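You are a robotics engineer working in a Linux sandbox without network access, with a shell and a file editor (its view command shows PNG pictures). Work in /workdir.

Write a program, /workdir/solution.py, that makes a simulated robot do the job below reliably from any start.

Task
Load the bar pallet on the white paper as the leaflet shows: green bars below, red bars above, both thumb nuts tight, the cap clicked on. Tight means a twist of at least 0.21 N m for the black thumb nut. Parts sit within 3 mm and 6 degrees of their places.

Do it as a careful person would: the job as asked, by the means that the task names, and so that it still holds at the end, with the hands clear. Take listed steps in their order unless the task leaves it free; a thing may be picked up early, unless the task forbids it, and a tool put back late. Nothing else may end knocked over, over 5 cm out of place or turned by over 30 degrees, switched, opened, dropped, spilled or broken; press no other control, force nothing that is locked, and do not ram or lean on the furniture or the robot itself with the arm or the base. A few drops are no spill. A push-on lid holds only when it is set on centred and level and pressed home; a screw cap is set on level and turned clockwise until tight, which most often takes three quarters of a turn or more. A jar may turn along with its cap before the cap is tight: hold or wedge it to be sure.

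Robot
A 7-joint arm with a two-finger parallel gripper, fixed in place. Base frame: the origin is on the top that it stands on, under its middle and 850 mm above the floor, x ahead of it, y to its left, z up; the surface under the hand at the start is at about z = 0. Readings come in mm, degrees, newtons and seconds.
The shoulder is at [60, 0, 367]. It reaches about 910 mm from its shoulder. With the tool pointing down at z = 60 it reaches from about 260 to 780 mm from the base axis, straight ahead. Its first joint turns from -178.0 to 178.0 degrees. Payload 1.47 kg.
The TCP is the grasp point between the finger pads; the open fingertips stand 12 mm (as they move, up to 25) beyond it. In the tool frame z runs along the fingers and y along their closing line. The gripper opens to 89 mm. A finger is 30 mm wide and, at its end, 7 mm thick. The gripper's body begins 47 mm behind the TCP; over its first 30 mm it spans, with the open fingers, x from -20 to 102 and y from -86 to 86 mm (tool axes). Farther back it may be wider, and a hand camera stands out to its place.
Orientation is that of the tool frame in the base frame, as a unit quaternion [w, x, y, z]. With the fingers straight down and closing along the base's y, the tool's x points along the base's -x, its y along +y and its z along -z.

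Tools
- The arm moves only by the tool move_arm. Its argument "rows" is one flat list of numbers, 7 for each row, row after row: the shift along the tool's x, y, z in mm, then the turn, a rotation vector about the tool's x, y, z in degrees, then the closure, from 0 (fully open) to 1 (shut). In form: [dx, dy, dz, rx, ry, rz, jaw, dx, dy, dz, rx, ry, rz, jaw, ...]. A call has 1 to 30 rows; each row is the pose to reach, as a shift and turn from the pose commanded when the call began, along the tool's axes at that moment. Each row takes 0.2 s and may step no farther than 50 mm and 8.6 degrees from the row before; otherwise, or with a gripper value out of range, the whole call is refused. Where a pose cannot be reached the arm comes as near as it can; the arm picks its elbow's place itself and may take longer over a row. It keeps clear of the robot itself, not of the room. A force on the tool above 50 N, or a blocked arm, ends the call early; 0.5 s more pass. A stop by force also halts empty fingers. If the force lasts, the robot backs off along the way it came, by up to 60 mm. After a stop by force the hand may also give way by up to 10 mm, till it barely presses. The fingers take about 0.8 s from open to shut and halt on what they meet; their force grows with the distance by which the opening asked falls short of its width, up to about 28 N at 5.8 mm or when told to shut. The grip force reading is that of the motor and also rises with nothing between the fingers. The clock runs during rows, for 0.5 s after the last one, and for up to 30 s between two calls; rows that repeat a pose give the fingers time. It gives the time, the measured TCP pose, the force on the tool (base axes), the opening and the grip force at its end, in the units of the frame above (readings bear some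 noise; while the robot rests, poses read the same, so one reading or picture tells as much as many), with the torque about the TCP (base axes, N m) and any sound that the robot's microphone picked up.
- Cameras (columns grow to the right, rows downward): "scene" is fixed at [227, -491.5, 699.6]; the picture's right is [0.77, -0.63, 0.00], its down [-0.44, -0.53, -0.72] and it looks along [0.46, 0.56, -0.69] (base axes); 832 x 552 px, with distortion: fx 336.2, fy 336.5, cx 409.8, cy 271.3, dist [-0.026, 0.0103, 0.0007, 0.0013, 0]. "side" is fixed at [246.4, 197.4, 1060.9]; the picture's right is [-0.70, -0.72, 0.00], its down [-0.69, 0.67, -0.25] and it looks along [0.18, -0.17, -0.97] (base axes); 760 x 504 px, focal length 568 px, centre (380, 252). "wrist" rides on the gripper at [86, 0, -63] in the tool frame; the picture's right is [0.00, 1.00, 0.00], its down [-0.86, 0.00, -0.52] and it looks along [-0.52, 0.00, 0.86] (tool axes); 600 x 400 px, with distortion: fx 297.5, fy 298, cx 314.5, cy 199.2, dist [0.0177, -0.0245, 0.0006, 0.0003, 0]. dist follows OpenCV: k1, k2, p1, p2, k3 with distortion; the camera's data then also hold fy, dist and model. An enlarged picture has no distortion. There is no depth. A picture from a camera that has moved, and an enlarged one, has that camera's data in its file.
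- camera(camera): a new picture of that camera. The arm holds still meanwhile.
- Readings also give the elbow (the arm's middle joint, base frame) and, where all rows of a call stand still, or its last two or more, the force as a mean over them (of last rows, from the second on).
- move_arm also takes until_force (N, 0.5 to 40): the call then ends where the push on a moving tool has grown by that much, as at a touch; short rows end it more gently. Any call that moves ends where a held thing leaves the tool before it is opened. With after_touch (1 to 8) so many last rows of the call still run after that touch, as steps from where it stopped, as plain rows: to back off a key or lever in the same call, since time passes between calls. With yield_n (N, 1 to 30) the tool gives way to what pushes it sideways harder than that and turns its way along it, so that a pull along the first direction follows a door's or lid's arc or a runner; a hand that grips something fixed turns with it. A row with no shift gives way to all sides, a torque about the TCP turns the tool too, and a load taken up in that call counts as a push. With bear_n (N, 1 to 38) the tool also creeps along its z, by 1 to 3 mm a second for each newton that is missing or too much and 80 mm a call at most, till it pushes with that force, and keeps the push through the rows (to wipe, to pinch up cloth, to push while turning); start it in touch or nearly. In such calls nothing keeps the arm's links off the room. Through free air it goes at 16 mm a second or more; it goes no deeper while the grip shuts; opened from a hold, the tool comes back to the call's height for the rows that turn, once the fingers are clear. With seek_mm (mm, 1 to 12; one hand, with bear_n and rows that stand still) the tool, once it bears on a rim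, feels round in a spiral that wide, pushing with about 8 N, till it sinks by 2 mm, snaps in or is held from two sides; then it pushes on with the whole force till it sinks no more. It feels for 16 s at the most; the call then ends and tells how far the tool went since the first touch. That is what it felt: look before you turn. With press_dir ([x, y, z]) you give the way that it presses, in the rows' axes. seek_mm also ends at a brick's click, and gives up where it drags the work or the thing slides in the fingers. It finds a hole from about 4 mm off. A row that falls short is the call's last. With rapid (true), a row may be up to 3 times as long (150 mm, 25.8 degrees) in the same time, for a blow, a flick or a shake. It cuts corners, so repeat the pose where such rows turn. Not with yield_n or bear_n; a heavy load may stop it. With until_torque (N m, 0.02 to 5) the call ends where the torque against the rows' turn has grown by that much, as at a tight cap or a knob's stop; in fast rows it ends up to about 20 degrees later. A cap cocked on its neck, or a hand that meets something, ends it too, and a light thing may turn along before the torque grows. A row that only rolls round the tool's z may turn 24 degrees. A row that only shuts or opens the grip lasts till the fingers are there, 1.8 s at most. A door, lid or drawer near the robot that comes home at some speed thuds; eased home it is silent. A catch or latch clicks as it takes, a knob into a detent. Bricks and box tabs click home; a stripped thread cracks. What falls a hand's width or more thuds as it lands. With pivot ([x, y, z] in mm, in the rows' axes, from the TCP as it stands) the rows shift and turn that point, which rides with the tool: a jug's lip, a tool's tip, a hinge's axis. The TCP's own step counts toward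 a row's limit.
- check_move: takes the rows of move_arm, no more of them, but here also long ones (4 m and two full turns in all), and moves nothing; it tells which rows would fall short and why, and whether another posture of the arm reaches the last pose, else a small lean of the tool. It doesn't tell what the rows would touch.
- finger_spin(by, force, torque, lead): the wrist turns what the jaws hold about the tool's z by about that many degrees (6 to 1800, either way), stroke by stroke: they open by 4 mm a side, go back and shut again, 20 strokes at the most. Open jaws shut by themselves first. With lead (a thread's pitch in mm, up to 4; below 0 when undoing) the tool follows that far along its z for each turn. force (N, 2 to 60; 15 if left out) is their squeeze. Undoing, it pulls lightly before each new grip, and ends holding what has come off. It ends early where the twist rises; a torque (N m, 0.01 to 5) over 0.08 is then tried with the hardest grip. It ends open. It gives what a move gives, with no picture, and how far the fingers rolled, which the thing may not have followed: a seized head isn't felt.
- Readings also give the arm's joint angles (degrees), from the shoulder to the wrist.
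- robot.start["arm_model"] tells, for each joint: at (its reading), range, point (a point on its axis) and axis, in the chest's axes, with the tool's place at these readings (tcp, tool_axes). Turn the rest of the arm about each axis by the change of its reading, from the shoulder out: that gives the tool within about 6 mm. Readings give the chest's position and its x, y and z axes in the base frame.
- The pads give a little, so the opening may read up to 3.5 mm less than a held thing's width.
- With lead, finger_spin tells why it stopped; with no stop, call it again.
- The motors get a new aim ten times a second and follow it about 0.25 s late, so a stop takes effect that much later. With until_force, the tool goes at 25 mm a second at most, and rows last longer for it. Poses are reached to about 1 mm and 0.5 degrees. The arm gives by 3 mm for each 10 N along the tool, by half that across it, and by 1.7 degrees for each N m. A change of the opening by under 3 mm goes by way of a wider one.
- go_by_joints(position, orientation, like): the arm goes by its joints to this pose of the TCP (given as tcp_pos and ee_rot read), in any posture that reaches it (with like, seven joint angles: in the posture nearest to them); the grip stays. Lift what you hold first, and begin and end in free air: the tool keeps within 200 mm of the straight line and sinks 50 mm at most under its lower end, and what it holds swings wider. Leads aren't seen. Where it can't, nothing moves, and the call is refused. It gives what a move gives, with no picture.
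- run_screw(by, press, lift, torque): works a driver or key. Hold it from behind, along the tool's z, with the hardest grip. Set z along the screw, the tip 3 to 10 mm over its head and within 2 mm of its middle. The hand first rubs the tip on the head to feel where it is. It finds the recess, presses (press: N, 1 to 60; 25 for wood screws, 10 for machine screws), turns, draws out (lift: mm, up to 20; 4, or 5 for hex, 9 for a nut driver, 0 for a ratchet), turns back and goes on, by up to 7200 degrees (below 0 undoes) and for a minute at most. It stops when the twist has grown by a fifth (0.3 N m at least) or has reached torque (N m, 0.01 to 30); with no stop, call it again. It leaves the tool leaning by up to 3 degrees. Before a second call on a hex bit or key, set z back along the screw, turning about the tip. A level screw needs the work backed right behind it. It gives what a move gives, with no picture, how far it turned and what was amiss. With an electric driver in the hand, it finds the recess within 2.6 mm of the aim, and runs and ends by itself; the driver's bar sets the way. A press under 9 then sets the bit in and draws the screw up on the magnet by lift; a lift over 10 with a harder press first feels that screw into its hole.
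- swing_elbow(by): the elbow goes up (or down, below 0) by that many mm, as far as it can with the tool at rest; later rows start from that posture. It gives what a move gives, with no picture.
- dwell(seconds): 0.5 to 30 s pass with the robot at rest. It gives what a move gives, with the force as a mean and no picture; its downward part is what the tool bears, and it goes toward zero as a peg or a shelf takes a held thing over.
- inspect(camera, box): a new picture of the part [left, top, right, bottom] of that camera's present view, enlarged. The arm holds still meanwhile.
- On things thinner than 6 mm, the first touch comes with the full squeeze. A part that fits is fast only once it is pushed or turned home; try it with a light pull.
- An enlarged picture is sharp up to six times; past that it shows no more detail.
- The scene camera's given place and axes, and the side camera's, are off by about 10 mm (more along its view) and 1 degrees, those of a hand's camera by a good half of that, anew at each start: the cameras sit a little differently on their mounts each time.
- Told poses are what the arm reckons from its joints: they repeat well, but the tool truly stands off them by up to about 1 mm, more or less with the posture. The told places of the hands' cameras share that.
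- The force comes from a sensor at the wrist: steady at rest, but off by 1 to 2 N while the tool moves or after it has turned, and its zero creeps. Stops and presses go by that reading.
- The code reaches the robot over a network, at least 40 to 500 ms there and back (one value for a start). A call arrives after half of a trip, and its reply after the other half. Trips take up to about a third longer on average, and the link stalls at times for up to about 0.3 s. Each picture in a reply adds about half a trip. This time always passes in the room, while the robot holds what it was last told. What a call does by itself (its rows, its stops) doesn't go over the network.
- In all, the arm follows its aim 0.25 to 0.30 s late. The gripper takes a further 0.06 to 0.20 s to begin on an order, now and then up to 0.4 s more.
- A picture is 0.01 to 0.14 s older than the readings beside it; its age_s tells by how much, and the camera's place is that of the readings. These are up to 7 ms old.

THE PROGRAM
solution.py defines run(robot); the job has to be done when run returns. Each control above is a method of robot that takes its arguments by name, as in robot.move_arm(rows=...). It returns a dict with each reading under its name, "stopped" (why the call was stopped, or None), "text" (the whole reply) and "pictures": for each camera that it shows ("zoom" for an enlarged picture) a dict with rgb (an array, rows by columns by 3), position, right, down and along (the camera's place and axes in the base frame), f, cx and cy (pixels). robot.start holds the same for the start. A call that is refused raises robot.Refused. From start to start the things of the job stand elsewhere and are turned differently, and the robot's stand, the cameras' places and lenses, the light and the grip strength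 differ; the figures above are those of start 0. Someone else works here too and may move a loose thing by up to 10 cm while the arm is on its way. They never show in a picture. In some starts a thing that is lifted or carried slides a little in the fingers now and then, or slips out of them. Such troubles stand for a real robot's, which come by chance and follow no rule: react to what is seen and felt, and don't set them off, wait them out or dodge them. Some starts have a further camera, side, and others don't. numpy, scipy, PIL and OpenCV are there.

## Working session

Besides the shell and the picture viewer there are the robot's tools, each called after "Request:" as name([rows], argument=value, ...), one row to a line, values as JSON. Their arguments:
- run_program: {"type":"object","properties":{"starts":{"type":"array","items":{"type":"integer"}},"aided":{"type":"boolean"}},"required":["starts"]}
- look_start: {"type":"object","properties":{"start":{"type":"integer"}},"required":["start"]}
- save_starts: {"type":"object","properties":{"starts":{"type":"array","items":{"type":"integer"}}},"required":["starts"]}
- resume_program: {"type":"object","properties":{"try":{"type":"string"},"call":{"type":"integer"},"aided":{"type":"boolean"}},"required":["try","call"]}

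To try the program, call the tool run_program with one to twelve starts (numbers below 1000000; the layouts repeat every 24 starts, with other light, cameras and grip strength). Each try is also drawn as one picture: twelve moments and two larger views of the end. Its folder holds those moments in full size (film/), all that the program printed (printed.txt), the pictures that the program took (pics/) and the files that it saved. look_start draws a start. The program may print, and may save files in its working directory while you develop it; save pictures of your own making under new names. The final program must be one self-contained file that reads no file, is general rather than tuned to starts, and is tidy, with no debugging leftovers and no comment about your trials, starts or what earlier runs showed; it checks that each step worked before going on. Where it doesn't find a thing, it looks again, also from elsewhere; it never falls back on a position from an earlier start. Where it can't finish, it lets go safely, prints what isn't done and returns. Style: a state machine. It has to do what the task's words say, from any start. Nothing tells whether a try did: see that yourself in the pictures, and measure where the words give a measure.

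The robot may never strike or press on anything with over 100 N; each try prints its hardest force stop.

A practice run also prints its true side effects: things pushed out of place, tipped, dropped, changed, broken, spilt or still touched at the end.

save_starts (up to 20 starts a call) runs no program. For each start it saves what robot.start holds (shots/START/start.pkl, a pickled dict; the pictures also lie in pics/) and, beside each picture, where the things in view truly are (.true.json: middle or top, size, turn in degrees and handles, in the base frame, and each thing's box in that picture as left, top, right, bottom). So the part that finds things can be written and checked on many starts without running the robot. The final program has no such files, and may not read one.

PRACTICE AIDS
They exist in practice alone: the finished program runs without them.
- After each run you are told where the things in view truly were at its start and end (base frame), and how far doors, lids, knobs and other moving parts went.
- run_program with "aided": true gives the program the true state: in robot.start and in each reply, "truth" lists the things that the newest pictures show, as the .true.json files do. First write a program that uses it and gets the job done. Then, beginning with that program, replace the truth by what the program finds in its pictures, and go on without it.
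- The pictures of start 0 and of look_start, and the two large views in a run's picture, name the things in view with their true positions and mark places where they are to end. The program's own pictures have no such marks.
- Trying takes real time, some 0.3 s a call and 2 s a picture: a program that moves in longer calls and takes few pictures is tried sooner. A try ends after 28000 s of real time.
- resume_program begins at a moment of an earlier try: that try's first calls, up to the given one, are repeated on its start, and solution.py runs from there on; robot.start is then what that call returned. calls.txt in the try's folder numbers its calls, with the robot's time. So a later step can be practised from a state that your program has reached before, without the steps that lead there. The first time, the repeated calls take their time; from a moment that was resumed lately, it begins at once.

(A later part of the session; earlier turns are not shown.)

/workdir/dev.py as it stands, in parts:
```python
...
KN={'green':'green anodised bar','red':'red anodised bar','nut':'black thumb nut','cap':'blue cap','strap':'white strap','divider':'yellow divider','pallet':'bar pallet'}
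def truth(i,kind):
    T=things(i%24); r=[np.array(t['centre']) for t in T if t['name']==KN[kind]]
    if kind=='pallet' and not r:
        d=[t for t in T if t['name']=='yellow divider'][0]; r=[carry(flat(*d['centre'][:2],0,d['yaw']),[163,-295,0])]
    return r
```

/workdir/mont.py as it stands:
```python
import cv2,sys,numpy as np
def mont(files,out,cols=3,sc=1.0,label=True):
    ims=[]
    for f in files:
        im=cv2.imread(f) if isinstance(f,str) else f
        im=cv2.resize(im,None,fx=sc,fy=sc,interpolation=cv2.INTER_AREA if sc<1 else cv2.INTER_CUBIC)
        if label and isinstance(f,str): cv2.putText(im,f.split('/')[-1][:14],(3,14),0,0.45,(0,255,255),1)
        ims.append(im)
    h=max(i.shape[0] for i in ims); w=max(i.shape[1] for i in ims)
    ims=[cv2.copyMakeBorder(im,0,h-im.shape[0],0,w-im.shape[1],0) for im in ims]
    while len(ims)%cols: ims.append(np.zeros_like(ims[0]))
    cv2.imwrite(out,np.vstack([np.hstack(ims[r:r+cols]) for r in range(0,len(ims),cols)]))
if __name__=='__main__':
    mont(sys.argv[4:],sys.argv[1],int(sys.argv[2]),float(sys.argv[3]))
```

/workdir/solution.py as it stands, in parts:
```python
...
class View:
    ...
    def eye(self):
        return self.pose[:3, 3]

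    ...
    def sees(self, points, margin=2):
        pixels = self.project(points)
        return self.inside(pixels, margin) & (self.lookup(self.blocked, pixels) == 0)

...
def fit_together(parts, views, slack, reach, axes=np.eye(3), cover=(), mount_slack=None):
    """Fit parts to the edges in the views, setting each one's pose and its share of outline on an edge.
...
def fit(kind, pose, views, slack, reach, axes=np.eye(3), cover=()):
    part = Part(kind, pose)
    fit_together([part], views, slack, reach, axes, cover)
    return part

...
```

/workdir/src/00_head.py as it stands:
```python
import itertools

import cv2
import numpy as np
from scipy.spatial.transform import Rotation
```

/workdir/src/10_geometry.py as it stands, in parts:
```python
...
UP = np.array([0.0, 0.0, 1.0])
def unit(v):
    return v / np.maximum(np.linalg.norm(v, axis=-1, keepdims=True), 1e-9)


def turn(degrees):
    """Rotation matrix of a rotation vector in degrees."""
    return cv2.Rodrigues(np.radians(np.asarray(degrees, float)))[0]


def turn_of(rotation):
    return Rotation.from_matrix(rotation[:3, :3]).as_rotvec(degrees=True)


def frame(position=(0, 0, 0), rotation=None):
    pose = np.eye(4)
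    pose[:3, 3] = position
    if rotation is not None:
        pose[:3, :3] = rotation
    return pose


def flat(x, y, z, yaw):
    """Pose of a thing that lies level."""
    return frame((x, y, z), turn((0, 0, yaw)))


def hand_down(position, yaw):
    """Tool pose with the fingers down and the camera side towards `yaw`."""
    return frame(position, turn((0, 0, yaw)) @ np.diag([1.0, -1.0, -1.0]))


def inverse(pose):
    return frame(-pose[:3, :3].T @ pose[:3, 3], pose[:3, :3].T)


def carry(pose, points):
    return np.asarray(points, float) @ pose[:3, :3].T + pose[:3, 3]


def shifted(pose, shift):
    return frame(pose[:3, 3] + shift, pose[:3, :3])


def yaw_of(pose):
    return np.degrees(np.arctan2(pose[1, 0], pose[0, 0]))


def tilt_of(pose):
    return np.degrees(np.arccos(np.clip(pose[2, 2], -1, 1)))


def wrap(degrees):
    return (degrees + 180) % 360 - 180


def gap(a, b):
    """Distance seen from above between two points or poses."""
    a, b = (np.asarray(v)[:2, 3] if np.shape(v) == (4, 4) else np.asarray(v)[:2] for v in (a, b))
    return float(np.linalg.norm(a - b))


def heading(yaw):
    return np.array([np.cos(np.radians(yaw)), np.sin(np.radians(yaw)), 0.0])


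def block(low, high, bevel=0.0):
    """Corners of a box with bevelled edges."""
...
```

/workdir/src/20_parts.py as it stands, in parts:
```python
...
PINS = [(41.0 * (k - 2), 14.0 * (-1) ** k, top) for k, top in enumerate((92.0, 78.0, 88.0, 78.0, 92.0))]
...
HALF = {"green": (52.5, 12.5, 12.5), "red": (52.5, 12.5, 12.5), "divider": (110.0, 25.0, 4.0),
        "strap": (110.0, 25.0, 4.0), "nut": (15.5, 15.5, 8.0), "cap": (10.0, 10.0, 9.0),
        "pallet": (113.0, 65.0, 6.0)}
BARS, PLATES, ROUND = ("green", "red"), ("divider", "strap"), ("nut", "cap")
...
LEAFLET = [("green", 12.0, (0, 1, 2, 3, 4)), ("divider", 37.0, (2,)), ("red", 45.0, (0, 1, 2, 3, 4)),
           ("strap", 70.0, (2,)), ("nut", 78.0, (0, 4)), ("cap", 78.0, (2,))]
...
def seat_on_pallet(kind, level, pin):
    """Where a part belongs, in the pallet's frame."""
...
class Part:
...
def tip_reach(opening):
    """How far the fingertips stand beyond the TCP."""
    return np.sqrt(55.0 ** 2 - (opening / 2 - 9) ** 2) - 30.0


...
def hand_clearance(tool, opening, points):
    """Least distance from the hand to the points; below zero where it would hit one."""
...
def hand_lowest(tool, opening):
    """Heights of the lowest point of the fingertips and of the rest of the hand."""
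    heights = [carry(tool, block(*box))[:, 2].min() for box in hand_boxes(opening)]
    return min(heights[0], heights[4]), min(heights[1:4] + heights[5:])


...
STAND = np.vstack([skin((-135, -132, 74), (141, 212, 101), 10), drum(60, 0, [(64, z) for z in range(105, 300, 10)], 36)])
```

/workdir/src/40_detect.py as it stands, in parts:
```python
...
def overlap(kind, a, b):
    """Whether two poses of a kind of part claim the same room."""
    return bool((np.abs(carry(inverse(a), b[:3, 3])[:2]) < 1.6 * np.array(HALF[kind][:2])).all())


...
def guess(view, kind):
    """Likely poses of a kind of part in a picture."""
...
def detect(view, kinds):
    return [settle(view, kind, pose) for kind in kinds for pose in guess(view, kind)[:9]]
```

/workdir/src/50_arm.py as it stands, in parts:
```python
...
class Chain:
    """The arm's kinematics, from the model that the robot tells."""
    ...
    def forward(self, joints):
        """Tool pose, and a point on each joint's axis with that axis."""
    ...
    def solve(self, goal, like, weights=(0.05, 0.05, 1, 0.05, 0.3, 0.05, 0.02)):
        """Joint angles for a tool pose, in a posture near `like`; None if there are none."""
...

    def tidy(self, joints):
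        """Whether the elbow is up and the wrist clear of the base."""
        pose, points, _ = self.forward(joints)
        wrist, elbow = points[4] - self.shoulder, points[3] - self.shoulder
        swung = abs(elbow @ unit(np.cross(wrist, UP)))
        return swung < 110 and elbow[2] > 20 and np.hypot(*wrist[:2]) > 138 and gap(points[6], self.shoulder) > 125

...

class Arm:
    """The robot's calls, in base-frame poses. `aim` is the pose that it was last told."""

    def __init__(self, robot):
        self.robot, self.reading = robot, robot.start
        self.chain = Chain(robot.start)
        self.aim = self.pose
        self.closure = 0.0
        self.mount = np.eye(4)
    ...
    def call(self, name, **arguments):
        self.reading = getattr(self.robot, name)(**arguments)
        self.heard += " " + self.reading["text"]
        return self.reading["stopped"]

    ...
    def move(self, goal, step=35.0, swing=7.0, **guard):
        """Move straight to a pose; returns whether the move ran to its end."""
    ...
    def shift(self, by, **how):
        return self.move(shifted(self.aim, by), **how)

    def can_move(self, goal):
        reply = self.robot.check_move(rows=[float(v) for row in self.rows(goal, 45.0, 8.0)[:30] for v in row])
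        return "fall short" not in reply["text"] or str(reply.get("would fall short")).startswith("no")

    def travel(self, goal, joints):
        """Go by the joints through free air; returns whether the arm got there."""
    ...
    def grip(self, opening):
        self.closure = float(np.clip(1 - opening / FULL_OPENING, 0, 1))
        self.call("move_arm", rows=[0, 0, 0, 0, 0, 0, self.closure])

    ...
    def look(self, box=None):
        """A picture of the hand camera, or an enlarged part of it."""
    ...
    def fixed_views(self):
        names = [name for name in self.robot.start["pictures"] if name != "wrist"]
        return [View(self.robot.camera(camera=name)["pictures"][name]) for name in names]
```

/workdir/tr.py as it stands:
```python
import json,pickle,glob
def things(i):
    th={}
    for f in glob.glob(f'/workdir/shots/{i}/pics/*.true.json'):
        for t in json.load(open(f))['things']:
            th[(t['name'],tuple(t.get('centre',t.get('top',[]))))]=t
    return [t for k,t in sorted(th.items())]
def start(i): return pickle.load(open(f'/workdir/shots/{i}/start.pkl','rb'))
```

View /workdir/tmp/a.png

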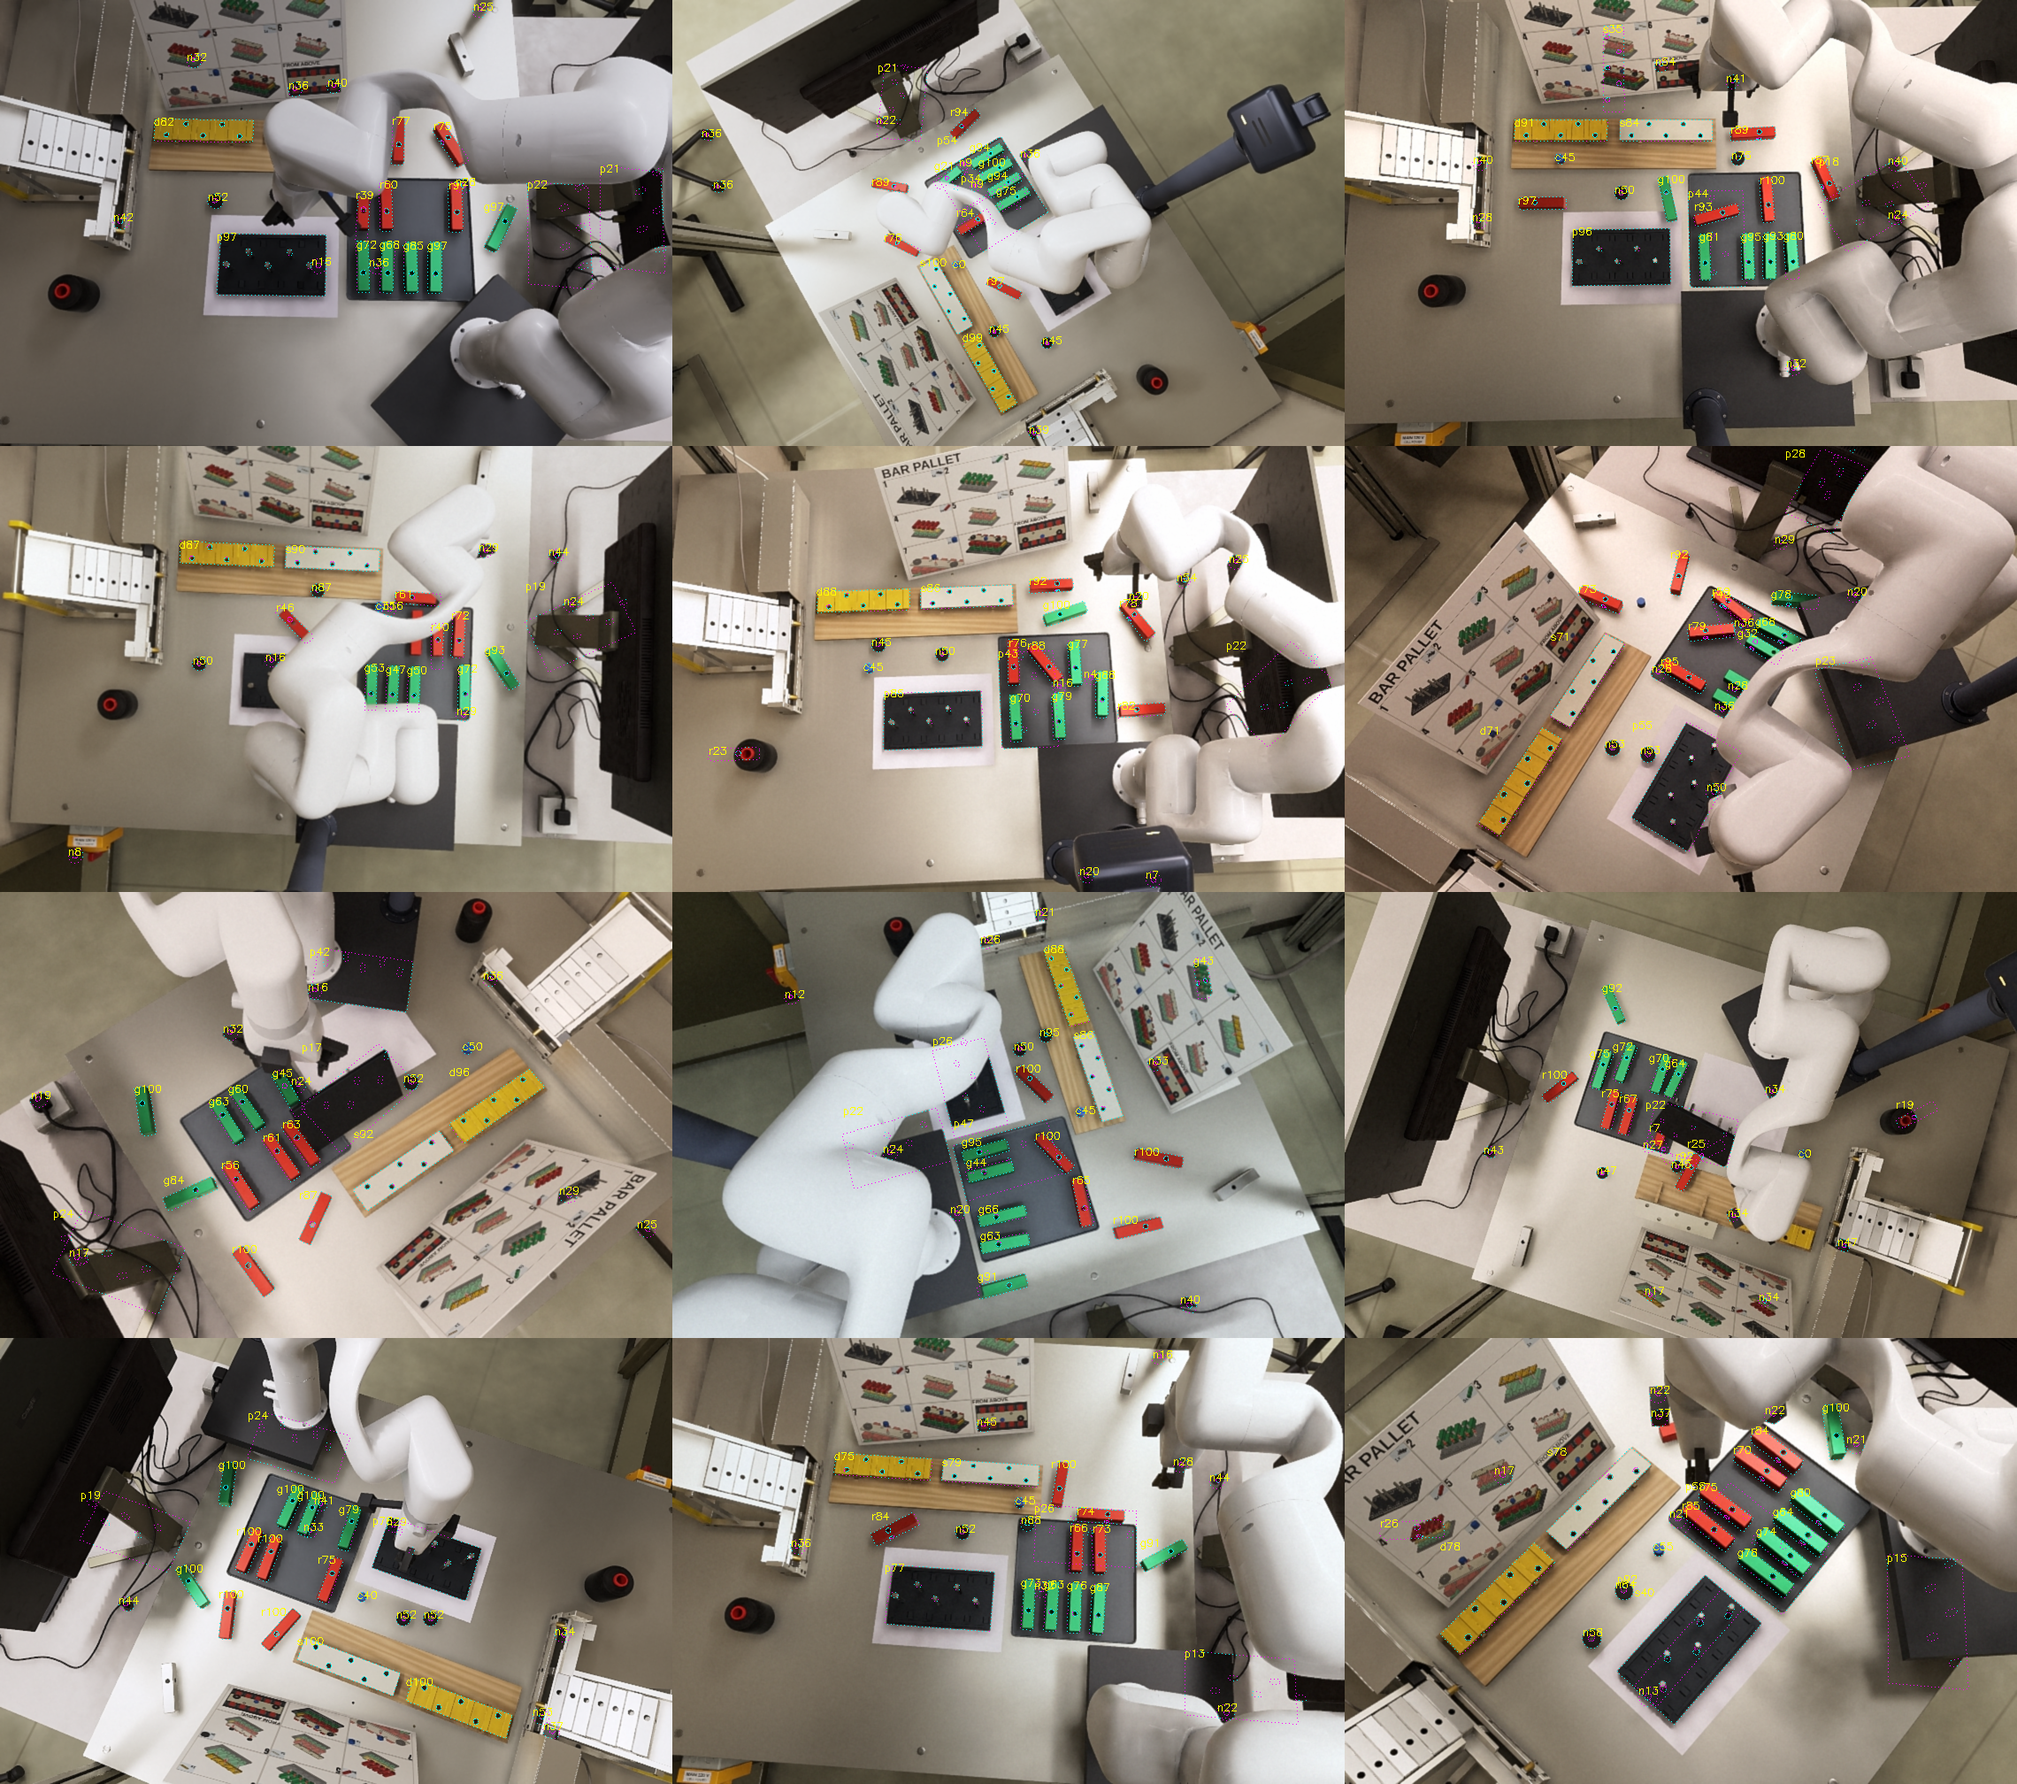

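```bash
cd /workdir && python3 - <<'EOF'
s=open('src/50_arm.py').read()
a=s.index('    def tidy(self'); b=s.index('class Arm:')
s=s[:a]+'''    def radius(self, point):
        return gap(point, self.shoulder)

    def bearing(self, point):
        return np.degrees(np.arctan2(*(point - self.shoulder)[1::-1]))

    def within(self, point, near, far):
        """The nearest point in a ring round the base."""
        ring = self.shoulder + np.clip(self.radius(point), near, far) * heading(self.bearing(point))
        return np.array([ring[0], ring[1], point[2]])

    def posture(self, goal):
        """Joint angles for a tool pose with the elbow up and over the line to the hand, or None."""
        wrist = goal[:3, 3] - 270 * goal[:3, 2]
        lean, bend = (np.interp(self.radius(wrist), (200, 700), ends) for ends in ((5, 55), (155, 60)))
        like = np.array([self.bearing(wrist), lean, 0, bend, 0, 35, 0])
        like[6] = wrap(yaw_of(self.forward(like)[0]) - yaw_of(goal))
        joints = self.solve(goal, like)
        if joints is None:
            return None
        points = self.forward(joints)[1] - self.shoulder
        swung = abs(points[3] @ unit(np.cross(points[4], UP)))
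        return joints if swung < 110 and np.hypot(*points[4, :2]) > 138 and abs(joints[4]) < 80 else None

    def legs(self, start, end, depth=3):
        """Postures to pass through so that the tool keeps near the straight line, but off the base."""
        a, b = self.forward(start)[0], self.forward(end)[0]
        least = min(self.radius(a), self.radius(b), 330)

        def on_line(share):
            return self.within(a[:3, 3] + share * (b[:3, 3] - a[:3, 3]), least, np.inf)

        strays = False
        for share in (0.25, 0.5, 0.75):
            pose = self.forward(start + share * (end - start))[0]
            off = pose[:3, 3] - on_line(share)
            lean = np.linalg.norm(pose[:3, 2] - (a[:3, 2] + share * (b[:3, 2] - a[:3, 2])))
            strays |= np.linalg.norm(off) > 45 or off[2] < -10 or lean > 0.17
        if depth and strays:
            like = (start + end) / 2
            pose = self.forward(like)[0]
            level = turn(np.degrees(np.cross(pose[:3, 2], unit(a[:3, 2] + b[:3, 2])))) @ pose[:3, :3]
            middle = self.solve(frame(on_line(0.5), level), like, np.ones(7))
            if middle is not None:
                return self.legs(start, middle, depth - 1) + self.legs(middle, end, depth - 1)
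        return [end]


'''+s[b:]
open('src/50_arm.py','w').write(s)
EOF
cat > src/60_plan.py <<'EOF'
# ---------------------------------------------------------------- the work area and grasps

CRUISE = 152.0
# Per kind: width, opening to pick, opening to let go, height of the fingertips and the lowest they may go
# (in the part's frame).
GRIP = {"green": (25, 38, 32, 0.5, -8), "red": (25, 38, 32, 0.5, -8), "divider": (50, 64, 58, -6, -6),
        "strap": (50, 64, 58, -6, -6), "nut": (31, 44, 39, 0, -6), "cap": (20, 33, 28, 0, -7)}
BULK = np.array([(104, 0, -66), (-68, 0, -110), (0, 62, -70), (0, -62, -70), (44, 0, -260), (-44, 0, -260)])


class Bench:
    """What is known of the work area."""

    def __init__(self, chain):
        self.chain = chain
        self.loose, self.pallet = [], None
        self.seated = []  # (kind, pin)
        self.area = chain.shoulder[None, :2].astype(np.float32)
        self.stations = []

    def widen(self, part):
        """Count the room above a part to the area in which the hand may work."""
        self.area = cv2.convexHull(np.vstack([self.area, part.corners[:, :2]]).astype(np.float32))[:, 0]

    def beyond(self, point):
        """How far a point lies outside the area."""
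        return -cv2.pointPolygonTest(self.area, (float(point[0]), float(point[1])), True)

    def open_air(self, point):
        """The nearest place in which the hand, with all that it holds, can be turned freely."""
        a, b = self.stations[0], self.stations[-1]
        way = (b - a) * (1, 1, 0)
        spine = a + way * np.clip((point - a) @ way / max(way @ way, 1.0), 0, 1)
        aside = (point - spine) * (1, 1, 0)
        point = point - aside + unit(aside) * min(np.linalg.norm(aside), 100)
        return self.chain.within(point, 290, 640)

    def seat(self, kind, pin):
        level = next(level for name, level, _ in LEAFLET if name == kind)
        return self.pallet.pose @ seat_on_pallet(kind, level, pin)

    def stack(self):
        return [Part(kind, self.seat(kind, pin)) for kind, pin in self.seated]

    def next_step(self):
        """The kind of part that the leaflet asks for next and the pins still free for it."""
        for kind, _, pins in LEAFLET:
            free = [pin for pin in pins if (kind, pin) not in self.seated]
            if free:
                return kind, free
        return None, []

    def obstacles(self, but=None):
        parts = [part for part in [self.pallet] + self.loose + self.stack() if part and part is not but]
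        return np.vstack([STAND] + [part.points for part in parts])

    def risk(self, tools, opening, points):
        """A cost for passing through tool poses; infinite where the hand doesn't fit or reach."""
        out = max(self.beyond(point) for tool in tools for point in carry(tool, BULK))
        room = min(hand_clearance(pose, opening, points) for pose in along(tools)) if out < 100 else 0
        if room < 1.2 or any(self.chain.posture(tool) is None for tool in tools):
            return np.inf
        return max(out - 45, 0) / 12 + max(5 - room, 0) / 2

    def placing(self, kind, held, pins, points):
        """The cheapest (cost, pin, tool pose) that sets a held part on the pallet."""
        best = (np.inf, None, None)
        for pin in pins:
            for spin in range(0, 360, 30) if kind in ROUND else (0,):
                tool = self.seat(kind, pin) @ flat(0, 0, 0, spin) @ inverse(held)
                wrung = abs(wrap(self.chain.bearing(tool[:3, 3]) - yaw_of(tool)))
                cost = max(wrung - 150, 0) / 10 + (wrung / 90 if kind in ROUND else 0)
                if cost < best[0]:
                    cost += self.risk([tool, hover_over(tool, kind, held)], GRIP[kind][2], points)
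                if cost < best[0]:
                    best = (cost, pin, tool)
        return best

    def plan(self, part, pins, barred=()):
        """The cheapest (cost, grasp) for a part. One that can't go straight on to a pin costs more."""
        points, everything = self.obstacles(part), self.obstacles()
        best = (np.inf, None)
        for cost, grasp in grasps(part):
            tool = part.pose @ grasp
            if cost >= best[0]:
                break
            if any(gap(tool, other) < 12 and np.linalg.norm(turn_of(inverse(tool) @ other)) < 8 for other in barred):
                continue
            if hand_lowest(tool, GRIP[part.kind][0])[1] < part.corners[:, 2].min() + 10:
                continue
            cost += self.risk([tool, backed_off(tool)], GRIP[part.kind][1], points)
            if cost < best[0]:
                direct = self.placing(part.kind, inverse(grasp), pins, everything)[0] if square(part.kind, grasp) else 99
                cost += min(direct, 99 if part.kind in PLATES else 6)
            if cost < best[0]:
                best = (cost, grasp)
        return best


def along(tools, spacing=14):
    """Poses on the straight ways between tool poses."""
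    poses = [tools[0]]
    for a, b in zip(tools, tools[1:]):
        count = int(np.linalg.norm(b[:3, 3] - a[:3, 3]) / spacing) + 1
        poses += [shifted(a, (b[:3, 3] - a[:3, 3]) * k / count) for k in range(1, count + 1)]
    return poses


def backed_off(tool):
    """A tool pose drawn back along the fingers up to the cruising height."""
    return tool @ frame((0, 0, min((CRUISE - tool[2, 3]) / tool[2, 2], -60)))


def hover_over(tool, kind, held):
    """A tool pose raised till the held part is clear above the pins."""
    lowest = Part(kind, tool @ held).corners[:, 2].min()
    return shifted(tool, UP * (PINS[0][2] + (30 if kind in ROUND else 16) - lowest))


def square(kind, grasp):
    """Whether a part held like this can be put on a pin without a new grip."""
    lean = 180 - tilt_of(grasp)
    return abs(grasp[2, 1]) < 0.07 and lean < (3.5 if kind in ROUND else 32)


def grasps(part):
    """Tool poses in the part's frame, with a cost, cheapest first."""
    kind = part.kind
    width, opening, _, tip, lowest = GRIP[kind]
    if kind in BARS:
        options = itertools.product((0, 180), (0, 8, -8, 16, -16, 24, -24, 34, -34), (0, 10, -10, 18, -18),
                                    (14, 22, 0, 36, -20, -36))
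    elif kind in PLATES:
        options = itertools.product((0, 180), (0, 7, -7, 14, -14, 21, -21, 28, -28), (0,), range(-40, 41, 10))
    else:
        options = itertools.product(range(0, 360, 15), (0, 10, -10, 20, -20, 32, -32, 44, -44), (0,), (0,))
    found = []
    for spin, pitch, roll, offset in options:
        rotation = hand_down((0, 0, 0), spin)[:3, :3] @ turn((0, pitch, 0)) @ turn((roll, 0, 0))
        sag = 15 * abs(rotation[2, 0]) + (opening / 2 + 7) * abs(rotation[2, 1])
        grasp = frame((offset, 0, max(tip, lowest + sag)), rotation) @ frame((0, 0, -tip_reach(width)))
        tool = part.pose @ grasp
        corners = carry(tool, block((-15, -opening / 2 - 7, 0), (15, opening / 2 + 7, tip_reach(width))))
        short = part.corners[:, 2].min() + (1 if kind not in PLATES else -2.5) - corners[:, 2].min()
        lean = 180 - tilt_of(tool)
        if lean < 48 and short < 5:
            cost = (abs(pitch) + lean) / 16 + abs(roll) / 3 + abs(offset - (14 if kind in BARS else 0)) / 14
            cost += 8 * abs(tool[2, 1]) + max(short, 0)
            found.append((cost, inverse(part.pose) @ shifted(tool, UP * max(short, 0))))
    return sorted(found, key=lambda option: option[0])
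EOF
cat > ex/p1.py <<'EOF'
import sys; sys.path.insert(0,'/workdir')
from dev import *
def bench(i,rng):
    ch=Chain(start(i)); b=Bench(ch); T=things(i)
    for t in T:
        for k,n in KN.items():
            if t['name']==n and k!='pallet':
                yaw=t['yaw']+(90+180*rng.integers(2) if k in BARS else 180*rng.integers(2))
                b.loose.append(Part(k,flat(*t['centre'][:2],t['foot_top_z'][0]+HALF[k][2] if t['tilt']==0 else t['centre'][2],yaw)))
    d=[t for t in T if t['name']=='yellow divider'][0]
    c=truth(i,'pallet')[0]
    b.pallet=Part('pallet',flat(c[0],c[1],0,d['yaw']+180*rng.integers(2)))
    for p in b.loose+[b.pallet]: b.widen(p)
    return b
if __name__=='__main__':
  for i in map(int,sys.argv[1:]):
    b=bench(i,np.random.default_rng(i)); line=''; t0=time.time()
    while True:
        kind,pins=b.next_step()
        if kind is None: break
        opts=[(b.plan(p,pins),p) for p in b.loose if p.kind==kind]
        (cost,g),p=min(opts,key=lambda o:o[0][0])
        if g is None: line+=' %s:FAIL(r%d)'%(kind[0],b.chain.radius(p.middle)); pin=pins[0]
        else:
            c,pin,tool=b.placing(kind,inverse(g),pins,b.obstacles()) if square(kind,g) else (99,None,None)
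            line+=' %s%.0f'%(kind[0],cost)
            if cost>1.5: line+='(r%d x%d p%d ro%d%s)'%(b.chain.radius(p.middle),(g@[0,0,24.8,1])[0],round(np.degrees(np.arcsin(g[2,0]))),round(np.degrees(np.arcsin(g[2,1]))),' ST' if c>6 else '')
            if pin is None: pin=pins[0]
        b.loose.remove(p); b.seated.append((kind,pin))
    print(i,round(time.time()-t0),line,flush=True)
EOF
(python3 ex/p1.py 0 1 2 3 4 5 7 9 10 11 > tmp/o1.txt 2>&1 &) ; python3 ex/p1.py 13 14 15 17 18 19 20 22 23; sleep 5; cat tmp/o1.txt
```

```text
13 38  g0 g0 g1 g3(r222 x21 p-8 ro0) g8(r132 x13 p-16 ro0 ST) d4(r763 x-9 p-14 ro0) r0 r0 r0 r0 r0 s4(r584 x9 p14 ro0) n0 n0 c0
14 53  g0 g0 g1 g5(r190 x-36 p-8 ro0) g5(r172 x-36 p-8 ro0) d4(r600 x9 p-14 ro0) r0 r0 r0 r0 r1 s4(r485 x9 p-14 ro0) n0 n6(r418 x0 p0 ro0 ST) c0
15 18  g0 g0 g0 g2(r154 x22 p-8 ro0) g2(r159 x22 p-8 ro0) d4(r614 x-9 p14 ro0) r0 r0 r0 r0 r0 s4(r482 x-9 p14 ro0) n0 n0 c0
17 36  g0 g0 g1 g2(r159 x22 p-8 ro0) g3(r189 x21 p-8 ro0) d4(r685 x-9 p14 ro0) r0 r0 r0 r0 r11(r176 x22 p-34 ro0 ST) s4(r524 x-9 p14 ro0) n0 n0 c0
18 21  g0 g0 g0 g3(r154 x36 p8 ro0) g3(r208 x21 p-8 ro0) d4(r614 x9 p14 ro0) r0 r0 r0 r0 r0 s4(r482 x9 p-14 ro0) n0 n0 c0
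19 18  g0 g0 g0 g1 g2(r183 x36 p0 ro0) d4(r741 x9 p-14 ro0) r0 r0 r0 r0 r2(r190 x0 p-8 ro0) s4(r570 x-9 p14 ro0) n0 n0 c0
20 20  g0 g0 g0 g1 g3(r165 x36 p8 ro0) d4(r763 x-9 p14 ro0) r0 r0 r0 r0 r4(r125 x0 p-16 ro0) s4(r581 x-9 p14 ro0) n0 n0 c0
22 16  g0 g0 g0 g1 g1 d4(r767 x9 p-14 ro0) r0 r0 r0 r0 r2(r215 x22 p0 ro0) s4(r613 x-9 p14 ro0) n0 n0 c0
23 23  g0 g0 g0 g2(r189 x36 p0 ro0) g5(r151 x-36 p8 ro0) d4(r769 x9 p14 ro0) r0 r0 r0 r0 r0 s4(r593 x9 p14 ro0) n0 n7(r743 x0 p10 ro0 ST) c7(r756 x0 p-10 ro0 ST)
0 21  g0 g0 g0 g1 g2(r184 x36 p0 ro0) d4(r745 x-9 p14 ro0) r0 r0 r0 r0 r0 s4(r574 x-9 p14 ro0) n0 n0 c0
1 31  g0 g0 g0 g2(r178 x22 p-8 ro0) g8(r159 x13 p-16 ro0 ST) d4(r585 x-9 p14 ro0) r0 r0 r0 r0 r0 s4(r475 x-9 p14 ro0) n0 n0 c0
2 30  g0 g0 g2(r158 x22 p-8 ro0) g2(r154 x22 p-8 ro0) g5(r165 x-36 p8 ro0) d4(r676 x-9 p-14 ro0) r0 r0 r0 r0 r0 s4(r518 x-9 p-14 ro0) n0 n0 c0
3 27  g0 g0 g2(r154 x22 p-8 ro0) g2(r159 x22 p-8 ro0) g5(r165 x-36 p8 ro0) d4(r614 x-9 p14 ro0) r0 r0 r0 r0 r0 s4(r482 x-9 p14 ro0) n0 n0 c0
4 34  g0 g0 g0 g3(r222 x21 p-8 ro0) g3(r209 x21 p8 ro0) d4(r763 x-9 p-14 ro0) r0 r0 r0 r0 r11(r164 x14 p0 ro-10 ST) s4(r581 x9 p14 ro0) n0 n0 c0
5 25  g0 g0 g2(r160 x22 p-8 ro0) g3(r186 x36 p-8 ro0) g5(r171 x-36 p8 ro0) d4(r740 x9 p14 ro0) r0 r0 r0 r0 r0 s4(r572 x-9 p-14 ro0) n0 n0 c0
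7 33  g0 g1 g3(r189 x21 p-8 ro0) g5(r154 x-36 p8 ro0) g5(r151 x-36 p8 ro0) d4(r687 x9 p-14 ro0) r0 r0 r0 r0 r0 s4(r527 x-9 p14 ro0) n0 n0 c0
9 19  g0 g0 g0 g1 g3(r219 x21 p-8 ro0) d4(r755 x-9 p14 ro0) r0 r0 r0 r0 r0 s4(r596 x-9 p14 ro0) n0 n0 c0
10 19  g0 g0 g0 g1 g3(r219 x21 p-8 ro0) d4(r755 x9 p-14 ro0) r0 r0 r0 r0 r0 s4(r596 x-9 p14 ro0) n0 n0 c0
```

```bash
cd /workdir && python3 - <<'EOF'
s=open('src/50_arm.py').read()
a=s.index('    def posture(self'); b=s.index('    def legs(')
s=s[:a]+'''    def posture(self, goal):
        """Joint angles for a tool pose with the elbow up and near the line to the hand, or None."""
        wrist = goal[:3, 3] - 270 * goal[:3, 2]
        radius = self.radius(wrist)
        lean, bend = (np.interp(radius, (200, 700), ends) for ends in ((5, 55), (155, 60)))
        for swing in (0, 25) if 190 < radius < 240 else (0,):
            like = np.array([self.bearing(wrist), lean, swing, bend, swing, 35, 0])
            like[6] = wrap(yaw_of(self.forward(like)[0]) - yaw_of(goal))
            joints = self.solve(goal, like)
            if joints is not None:
                points = self.forward(joints)[1] - self.shoulder
                swung = abs(points[3] @ unit(np.cross(points[4], UP)))
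                if swung < 150 and np.hypot(*points[4, :2]) > 138 and abs(joints[4]) < 80:
                    return joints
        return None

'''+s[b:]
open('src/50_arm.py','w').write(s)
s=open('src/60_plan.py').read()
s=s.replace("CRUISE = 152.0","CRUISE = 165.0")
s=s.replace('''"divider": (50, 64, 58, -6, -6),
        "strap": (50, 64, 58, -6, -6),''','''"divider": (50, 64, 58, -3.5, -5),
        "strap": (50, 64, 58, -3.5, -5),''')
s=s.replace('''        if room < 1.2 or any(self.chain.posture(tool) is None for tool in tools):
            return np.inf
        return max(out - 45, 0) / 12 + max(5 - room, 0) / 2
''','''        cost = max(out - 45, 0) / 12 + max(5 - room, 0) / 2
        for tool in tools:
            joints = self.chain.posture(tool) if room > 1.2 else None
            if joints is None:
                return np.inf
            cost += max(abs(joints[4]) - 12, 0) / 25 + max(joints[3] - 175, 0) / 8
        return cost
''')
s=s.replace('''        best = (np.inf, None, None)
        for pin in pins:''','''        best = (np.inf, None, None)
        if kind in PLATES:
            points = points[points[:, 2] > self.seat(kind, pins[0])[2, 3] - 2]
        for pin in pins:''')
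s=s.replace('''    def plan(self, part, pins, barred=()):
        """The cheapest (cost, grasp) for a part. One that can't go straight on to a pin costs more."""''','''    def plan(self, part, pins, hand, barred):
        """The cheapest (cost, grasp) for a part. One that can't go straight on to a pin costs more."""''')
s=s.replace('''            if any(gap(tool, other) < 12 and np.linalg.norm(turn_of(inverse(tool) @ other)) < 8 for other in barred):
                continue
''','''            if any(alike(tool, other, 12, 7) for other in barred):
                continue
''')
s=s.replace('''            cost += self.risk([tool, backed_off(tool)], GRIP[part.kind][1], points)
''','''            cost += 0 if alike(backed_off(tool), hand, 25, 12) else 0.4
            if cost < best[0]:
                cost += self.risk([tool, backed_off(tool)], GRIP[part.kind][1], points)
''')
s=s.replace("cost += min(direct, 99 if part.kind in PLATES else 6)","cost += min(direct, 99 if part.kind in PLATES else RESTING_COST)")
s=s.replace("BULK = ","RESTING_COST = 7.0  # of putting a part down to grip it anew\nBULK = ")
open('src/60_plan.py','w').write(s)
s=open('src/10_geometry.py').read()
s=s.replace('''def heading(yaw):''','''def alike(a, b, millimetres, degrees):
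    change = inverse(a) @ b
    return np.linalg.norm(change[:3, 3]) < millimetres and np.linalg.norm(turn_of(change)) < degrees


def heading(yaw):''')
open('src/10_geometry.py','w').write(s)
s=open('ex/p1.py').read().replace("b.plan(p,pins)","b.plan(p,pins,np.eye(4),[])").replace("c>6","c>7")
open('ex/p1.py','w').write(s)
EOF
cat > src/70_job.py <<'EOF'
# ---------------------------------------------------------------- the job

SURVEY_HEIGHT = 380.0
SURE = 0.55  # share of a part's outline that has to lie on edges


class State(enum.Enum):
    SURVEY = enum.auto()
    CHOOSE = enum.auto()
    APPROACH = enum.auto()
    PICK = enum.auto()
    ALIGN = enum.auto()
    INSERT = enum.auto()
    TIGHTEN = enum.auto()
    PRESS = enum.auto()
    CHECK = enum.auto()
    SET_DOWN = enum.auto()
    FINISH = enum.auto()
    END = enum.auto()


class Job:
    """The state machine: each state is the method of its name and returns the next state."""

    def __init__(self, robot):
        self.arm = Arm(robot)
        self.chain = self.arm.chain
        self.bench = Bench(self.chain)
        self.target = self.grasp = self.held = self.pin = self.goal = None
        self.barred = []
        self.tries = collections.Counter()

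    def run(self):
        state = State.SURVEY
        while state is not State.END:
            self.tries[state] += 1
            if self.tries[state] > 12 and state is not State.FINISH:
                state = State.FINISH
            state = getattr(self, state.name.lower())()

    # Moving about

    def go(self, goal):
        """Travel through free air. Large turns are made over the middle of the work area."""
        joints = self.chain.posture(goal)
        if joints is None:
            return False
        if abs(joints[6] - self.arm.joints[6]) > 60:
            for place, roll in ((self.arm.aim[:3, 3], self.arm.joints[6]), (goal[:3, 3], joints[6])):
                free = self.bench.open_air(place)
                if gap(free, place) > 25:
                    stop = hand_down((*free[:2], max(free[2], 200)), self.chain.bearing(free) - np.clip(roll, -160, 160))
                    self.arm.travel(stop, self.chain.posture(stop))
        return self.arm.travel(goal, joints)

    def rise(self):
        """Draw the hand back along the fingers to the cruising height."""
        if self.arm.aim[2, 3] < CRUISE - 30:
            self.arm.move(backed_off(self.arm.aim), step=25)

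    def look_from(self, station, side, height=SURVEY_HEIGHT):
        self.go(hand_down((*station[:2], height), self.chain.bearing(station) + side))
        return self.arm.look()

    # Looking

    def first_station(self):
        """A place above the bars, as the fixed cameras show them."""
        leads = [pose[:3, 3] for view in self.arm.fixed_views() for kind in BARS for pose in guess(view, kind)[:5]]
        leads = [lead for lead in leads if self.chain.radius(lead) < 760] or [self.arm.aim[:3, 3]]
        return self.chain.within(np.median(leads, 0), 330, 480)

    def gather(self, parts):
        """Keep the best sighting of each part."""
        kept = []
        for part in sorted(parts, key=lambda p: -p.share):
            known = any(other.kind == part.kind and overlap(part.kind, other.pose, part.pose) for other in kept)
            if part.share > 0.4 and not known:
                kept.append(part)
        return kept

    def survey(self):
        arm, bench = self.arm, self.bench
        station = self.first_station()
        bench.stations = [station]
        arm.move(frame((*arm.aim[:2, 3], SURVEY_HEIGHT), arm.aim[:3, :3]))
        arm.move(frame((*station[:2], SURVEY_HEIGHT), arm.aim[:3, :3]))
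        views = [self.look_from(station, side) for side in (90, -90)]
        seen = [part for view in views for part in detect(view, HALF)]
        large = [part.middle for part in seen if part.kind in ("pallet",) and part.share > 0.65]
        station = self.chain.within(np.mean(large, 0), 330, 480)
        bench.stations.append(station)
        views += [self.look_from(station, side, height)
                  for side, height in ((-90, SURVEY_HEIGHT), (-90, 200), (90, 200), (90, SURVEY_HEIGHT))]
        parts = self.gather(seen + [part for view in views[2:] for part in detect(view, HALF)])
        sure = [part for part in parts if part.share > 0.65 and part.kind not in ROUND]
        for reach in (8, 3):
            fit_together(sure, views, (8, 8, 3, 0.7, 0.7, 3), reach, mount_slack=(5, 5, 5, 0.7, 0.7, 0.7))
        parts = self.gather([part for view in views for part in detect(view, HALF)])
        parts = [fit(part.kind, part.pose, views, (4, 4, 3, 0.7, 0.7, 3), 3) for part in parts]
        self.parts_seen = parts
        bench.pallet = max((part for part in parts if part.kind == "pallet"), key=lambda p: p.share)
        bench.loose = [part for part in parts if part.kind != "pallet" and part.share > SURE]
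        for part in bench.loose + [bench.pallet]:
            bench.widen(part)
        return State.CHOOSE

    def notice(self, view):
        """Bring the loose parts that a close picture shows up to date."""
        bench = self.bench
        cover = bench.stack()
        found = [part for part in self.gather(detect(view, GRIP)) if part.share > SURE
                 and gap(part.middle, view.eye) < 300 and bench.beyond(part.middle) < 120
                 and not any(overlap(other.kind, other.pose, part.pose) for other in cover)]
        bench.loose = found + [
            old for old in bench.loose
            if not any(new.kind == old.kind and overlap(old.kind, old.pose, new.pose) for new in found)
            and not (old is self.target and view.sees(old.middle[None])[0])]

    # The states

    def choose(self):
        kind, pins = self.bench.next_step()
        if kind is None:
            return State.FINISH
        plans = [(*self.bench.plan(part, pins, self.arm.aim, self.barred), part)
                 for part in self.bench.loose if part.kind == kind]
        plans = [plan for plan in plans if plan[0] < 99]
        if not plans:
            return State.FINISH
        _, self.grasp, self.target = min(plans, key=lambda plan: plan[0])
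        return State.APPROACH

    def approach(self):
        arm, bench, kind = self.arm, self.bench, self.target.kind
        arm.grip(GRIP[kind][1])
        if not self.go(backed_off(self.target.pose @ self.grasp)):
            self.barred.append(self.target.pose @ self.grasp)
            return State.CHOOSE
        view = arm.look()
        self.notice(view)
        near = [part for part in bench.loose if part.kind == kind and gap(part.middle, self.target.middle) < 25]
        if not near:
            return State.CHOOSE
        self.target = near[0]
        cost, self.grasp = bench.plan(self.target, bench.next_step()[1], arm.aim, self.barred)
        if cost >= 99:
            return State.CHOOSE
        return State.PICK if alike(backed_off(self.target.pose @ self.grasp), arm.aim, 30, 16) else State.APPROACH

    def pick(self):
        arm, part = self.arm, self.target
        width, opening = GRIP[part.kind][:2]
        tool = part.pose @ self.grasp
        if arm.move(tool @ frame((0, 0, -42))) and arm.can_move(tool):
            arm.move(tool, until_force=8)
        if not alike(arm.pose, tool, 3.5, 2):
            self.barred.append(tool)
            self.rise()
            return State.APPROACH
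        arm.grip(0)
        if abs(arm.opening + 1 - width) > 4.5:
            arm.grip(opening)
            self.rise()
            return State.APPROACH
        self.held = inverse(arm.pose) @ part.pose
        self.bench.loose.remove(part)
        arm.move(arm.aim @ frame((0, 0, -30)), step=12)
        self.rise()
        return State.ALIGN if square(part.kind, inverse(self.held)) else State.SET_DOWN

    def see_held(self, view):
        """Measure how the part sits in the fingers."""
        tool = self.arm.pose
        part = fit(self.target.kind, tool @ self.held, [view], (5, 1, 3, 1.5, 6, 1.5), 5, tool[:3, :3])
        self.held = inverse(tool) @ part.pose
        return part

    def see_pallet(self, view, others):
        bench = self.bench
        cover = [part.corners for part in bench.stack() + others]
        pallet = fit("pallet", bench.pallet.pose, [view], (5, 5, 0.3, 0.1, 0.1, 2), 5, cover=cover)
        bench.pallet = pallet
        return pallet

    def align(self):
        arm, bench, kind = self.arm, self.bench, self.target.kind
        cost, self.pin, goal = bench.placing(kind, self.held, bench.next_step()[1], bench.obstacles())
        if cost == np.inf:
            return State.SET_DOWN
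        hover = hover_over(goal, kind, self.held)
        if not alike(hover, arm.aim, 30, 16):
            self.go(shifted(hover, 20 * UP))
        arm.move(hover)
        view = arm.look()
        part = self.see_held(view)
        pallet = self.see_pallet(view, [part])
        seat = bench.seat(kind, self.pin)
        if kind in ROUND:
            seat = frame(seat[:3, 3], turn((0, 0, yaw_of(part.pose))))
        self.goal = seat @ inverse(self.held)
        return State.INSERT if alike(hover_over(self.goal, kind, self.held), arm.aim, 5, 2.5) else State.ALIGN

    def insert(self):
        arm, kind, goal = self.arm, self.target.kind, self.goal
        top = PINS[self.pin if kind not in PLATES else 0][2]
        entry = top - self.bench.seat(kind, self.pin)[2, 3] + HALF[kind][2]
        arm.move(hover_over(goal, kind, self.held))
        arm.move(shifted(goal, (entry + 4) * UP), step=15)
        if kind in ROUND:
            arm.move(goal, step=2, until_force=4)
            return State.TIGHTEN if kind == "nut" else State.PRESS
        for push in (8, 12, 16):
            arm.move(shifted(goal, -2 * UP), step=4, until_force=push)
            if arm.pose[2, 3] - goal[2, 3] < 1.5:
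                return State.CHECK
            arm.shift(3 * UP)
        arm.move(hover_over(goal, kind, self.held), step=10)
        return State.ALIGN

    def tighten(self):
        for _ in range(3):
            self.arm.call("finger_spin", by=1080, force=15, torque=0.3, lead=1.5)
        self.arm.aim = self.arm.pose
        return State.CHECK

    def press(self):
        self.arm.move(shifted(self.goal, -8 * UP), step=2, until_force=25)
        return State.CHECK

    def check(self):
        arm, bench, kind = self.arm, self.bench, self.target.kind
        arm.grip(GRIP[kind][2])
        arm.shift((CRUISE - arm.aim[2, 3]) * UP, step=20)
        view = arm.look()
        part = fit(kind, bench.seat(kind, self.pin), [view], (3, 3, 3, 1, 1, 3), 4)
        self.see_pallet(view, [part])
        self.last = inverse(bench.seat(kind, self.pin)) @ part.pose, part.share
        bench.seated.append((kind, self.pin))
        self.tries.clear()
        return State.CHOOSE

    def set_down(self):
        return State.FINISH

    def finish(self):
        self.rise()
        return State.END


def run(robot):
    Job(robot).run()
EOF
sed -i 's/^import itertools/import collections\nimport enum\nimport itertools/' src/00_head.py
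cat > ex/debug.py <<'EOF'

# ---- development log (not part of the final program)
import pickle as _pk, time as _time
np.set_printoptions(suppress=True,precision=1,linewidth=200)
_LOG=open('log.txt','w'); _N=[0]; _VIEWS=[]
def L(*a): print(*a,file=_LOG,flush=True)
def P6(T): return np.r_[T[:3,3],turn_of(T)].round(1)
def PD(T): return '%s y%.1f t%.1f'%(T[:3,3].round(1),yaw_of(T),min(tilt_of(T),180-tilt_of(T)))
class _Spy:
    def __init__(s,r): s.r=r; s.start=r.start; s.Refused=r.Refused; s.pic=0
    def __getattr__(s,n):
        f=getattr(s.r,n)
        def g(**k):
            try: r=f(**k)
            except s.r.Refused as e: L('   #',_N[0],n,'REFUSED',str(e)[:150]); raise
            _N[0]+=1
            if n in('camera','inspect'): L('   #%d'%_N[0],n,k); return r
            if n=='check_move':
                if 'every row' not in r['text']: L('   #%d'%_N[0],'check',r['text'][:200])
                return r
            if n=='dwell': return r
            kk={a:b for a,b in k.items() if a not in('rows','position','orientation','like')}
            extra={a:b for a,b in r.items() if a not in('stopped','text','t','tcp_pos','ee_rot','force','torque','opening','grip_force','joint angles','elbow','chest position','chest axes','pictures','truth',"joints allow a turn about the tool's z of")}
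            L('   #%d %.0fs'%(_N[0],r['t']),n[:6],np.array(r['tcp_pos']),'F',np.array(r['force']),'o',r['opening'],kk or '',np.array(r['joint angles']).round().astype(int) if n=='go_by_joints' else '',('STOP '+r['stopped'][:110]) if r['stopped'] else '',extra or '')
            return r
        return g
def _wrap(name):
    f=getattr(Job,name)
    def g(self,*a,**k):
        if name.upper() in State.__members__: L(name.upper(),self.target.kind if self.target else '')
        t=_time.process_time(); r=f(self,*a,**k)
        b=self.bench
        if name=='survey':
            L('  mount',P6(self.arm.mount).tolist(),'pallet',b.pallet and (PD(b.pallet.pose),round(b.pallet.share,2)))
            for p in getattr(self,'parts_seen',b.loose): L('   ',p.kind,PD(p.pose),round(p.share,2))
        if name in('choose','approach') and self.target and self.grasp is not None: L('  target',self.target.kind,PD(self.target.pose),round(self.target.share,2),'tool',PD(self.target.pose@self.grasp),'cpu %.1f'%(_time.process_time()-t))
        if name=='see_held' and r: L('  held',P6(self.held@hand_down((0,0,0),0 if self.held[0,0]>0 else 180)) if self.target.kind not in ROUND else (self.held[:3,3].round(1),self.held[:3,2].round(3).tolist()),round(r.share,2))
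        if name=='see_pallet' and r: L('  pallet',PD(r.pose),round(r.share,2))
        if name=='align' and self.goal is not None: L('  pin',self.pin,'goal',PD(self.goal))
        if name=='check' and hasattr(self,'last'): L('  seat error',P6(self.last[0]),round(self.last[1],2))
        if name=='check':
            _pk.dump(dict(mount=self.arm.mount,bench={k:[(p.kind,p.pose,p.share) for p in v] if k=='loose' else (v.kind,v.pose,v.share) if k=='pallet' else v for k,v in vars(b).items() if k!='chain'}),open('state%d.pkl'%_N[0],'wb'))
        return r
    setattr(Job,name,g)
for _n in [s.name.lower() for s in State if s.name!='END']+['see_held','see_pallet']: _wrap(_n)
_look=Arm.look
def _look2(self,box=None):
    v=_look(self,box); _VIEWS.append((_N[0],v.tool,v.opening,v.mount.copy())); _pk.dump(_VIEWS,open('views.pkl','wb')); return v
Arm.look=_look2
_run=run
def run(robot):
    try: _run(_Spy(robot))
    except Exception:
        import traceback; L(traceback.format_exc()); raise
EOF
cat > build.sh <<'EOF'
#!/bin/bash
cd /workdir; for f in src/*.py; do cat $f; echo; done | cat -s > /dev/null
if [ "$1" = final ]; then cat src/*.py > solution.py; else cat src/*.py ex/debug.py $@ > solution.py; fi
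python3 -c "import ast;ast.parse(open('/workdir/solution.py').read())" && wc -l solution.py
EOF
chmod +x build.sh; ./build.sh; python3 ex/p1.py 14 0
```

```text
1277 solution.py
14 58  g0 g1 g2(r174 x14 p-8 ro0) g5(r172 x-36 p-8 ro0) g6(r190 x-36 p-8 ro0) d0 r0 r0 r0 r0 r2(r356 x13 p-8 ro0) s0 n0 n7(r418 x0 p0 ro0 ST) c1
0 14  g0 g0 g0 g2(r207 x14 p0 ro0) g2(r184 x22 p8 ro0) d2(r745 x-9 p7 ro0) r0 r0 r0 r0 r0 s0 n0 n0 c0
```

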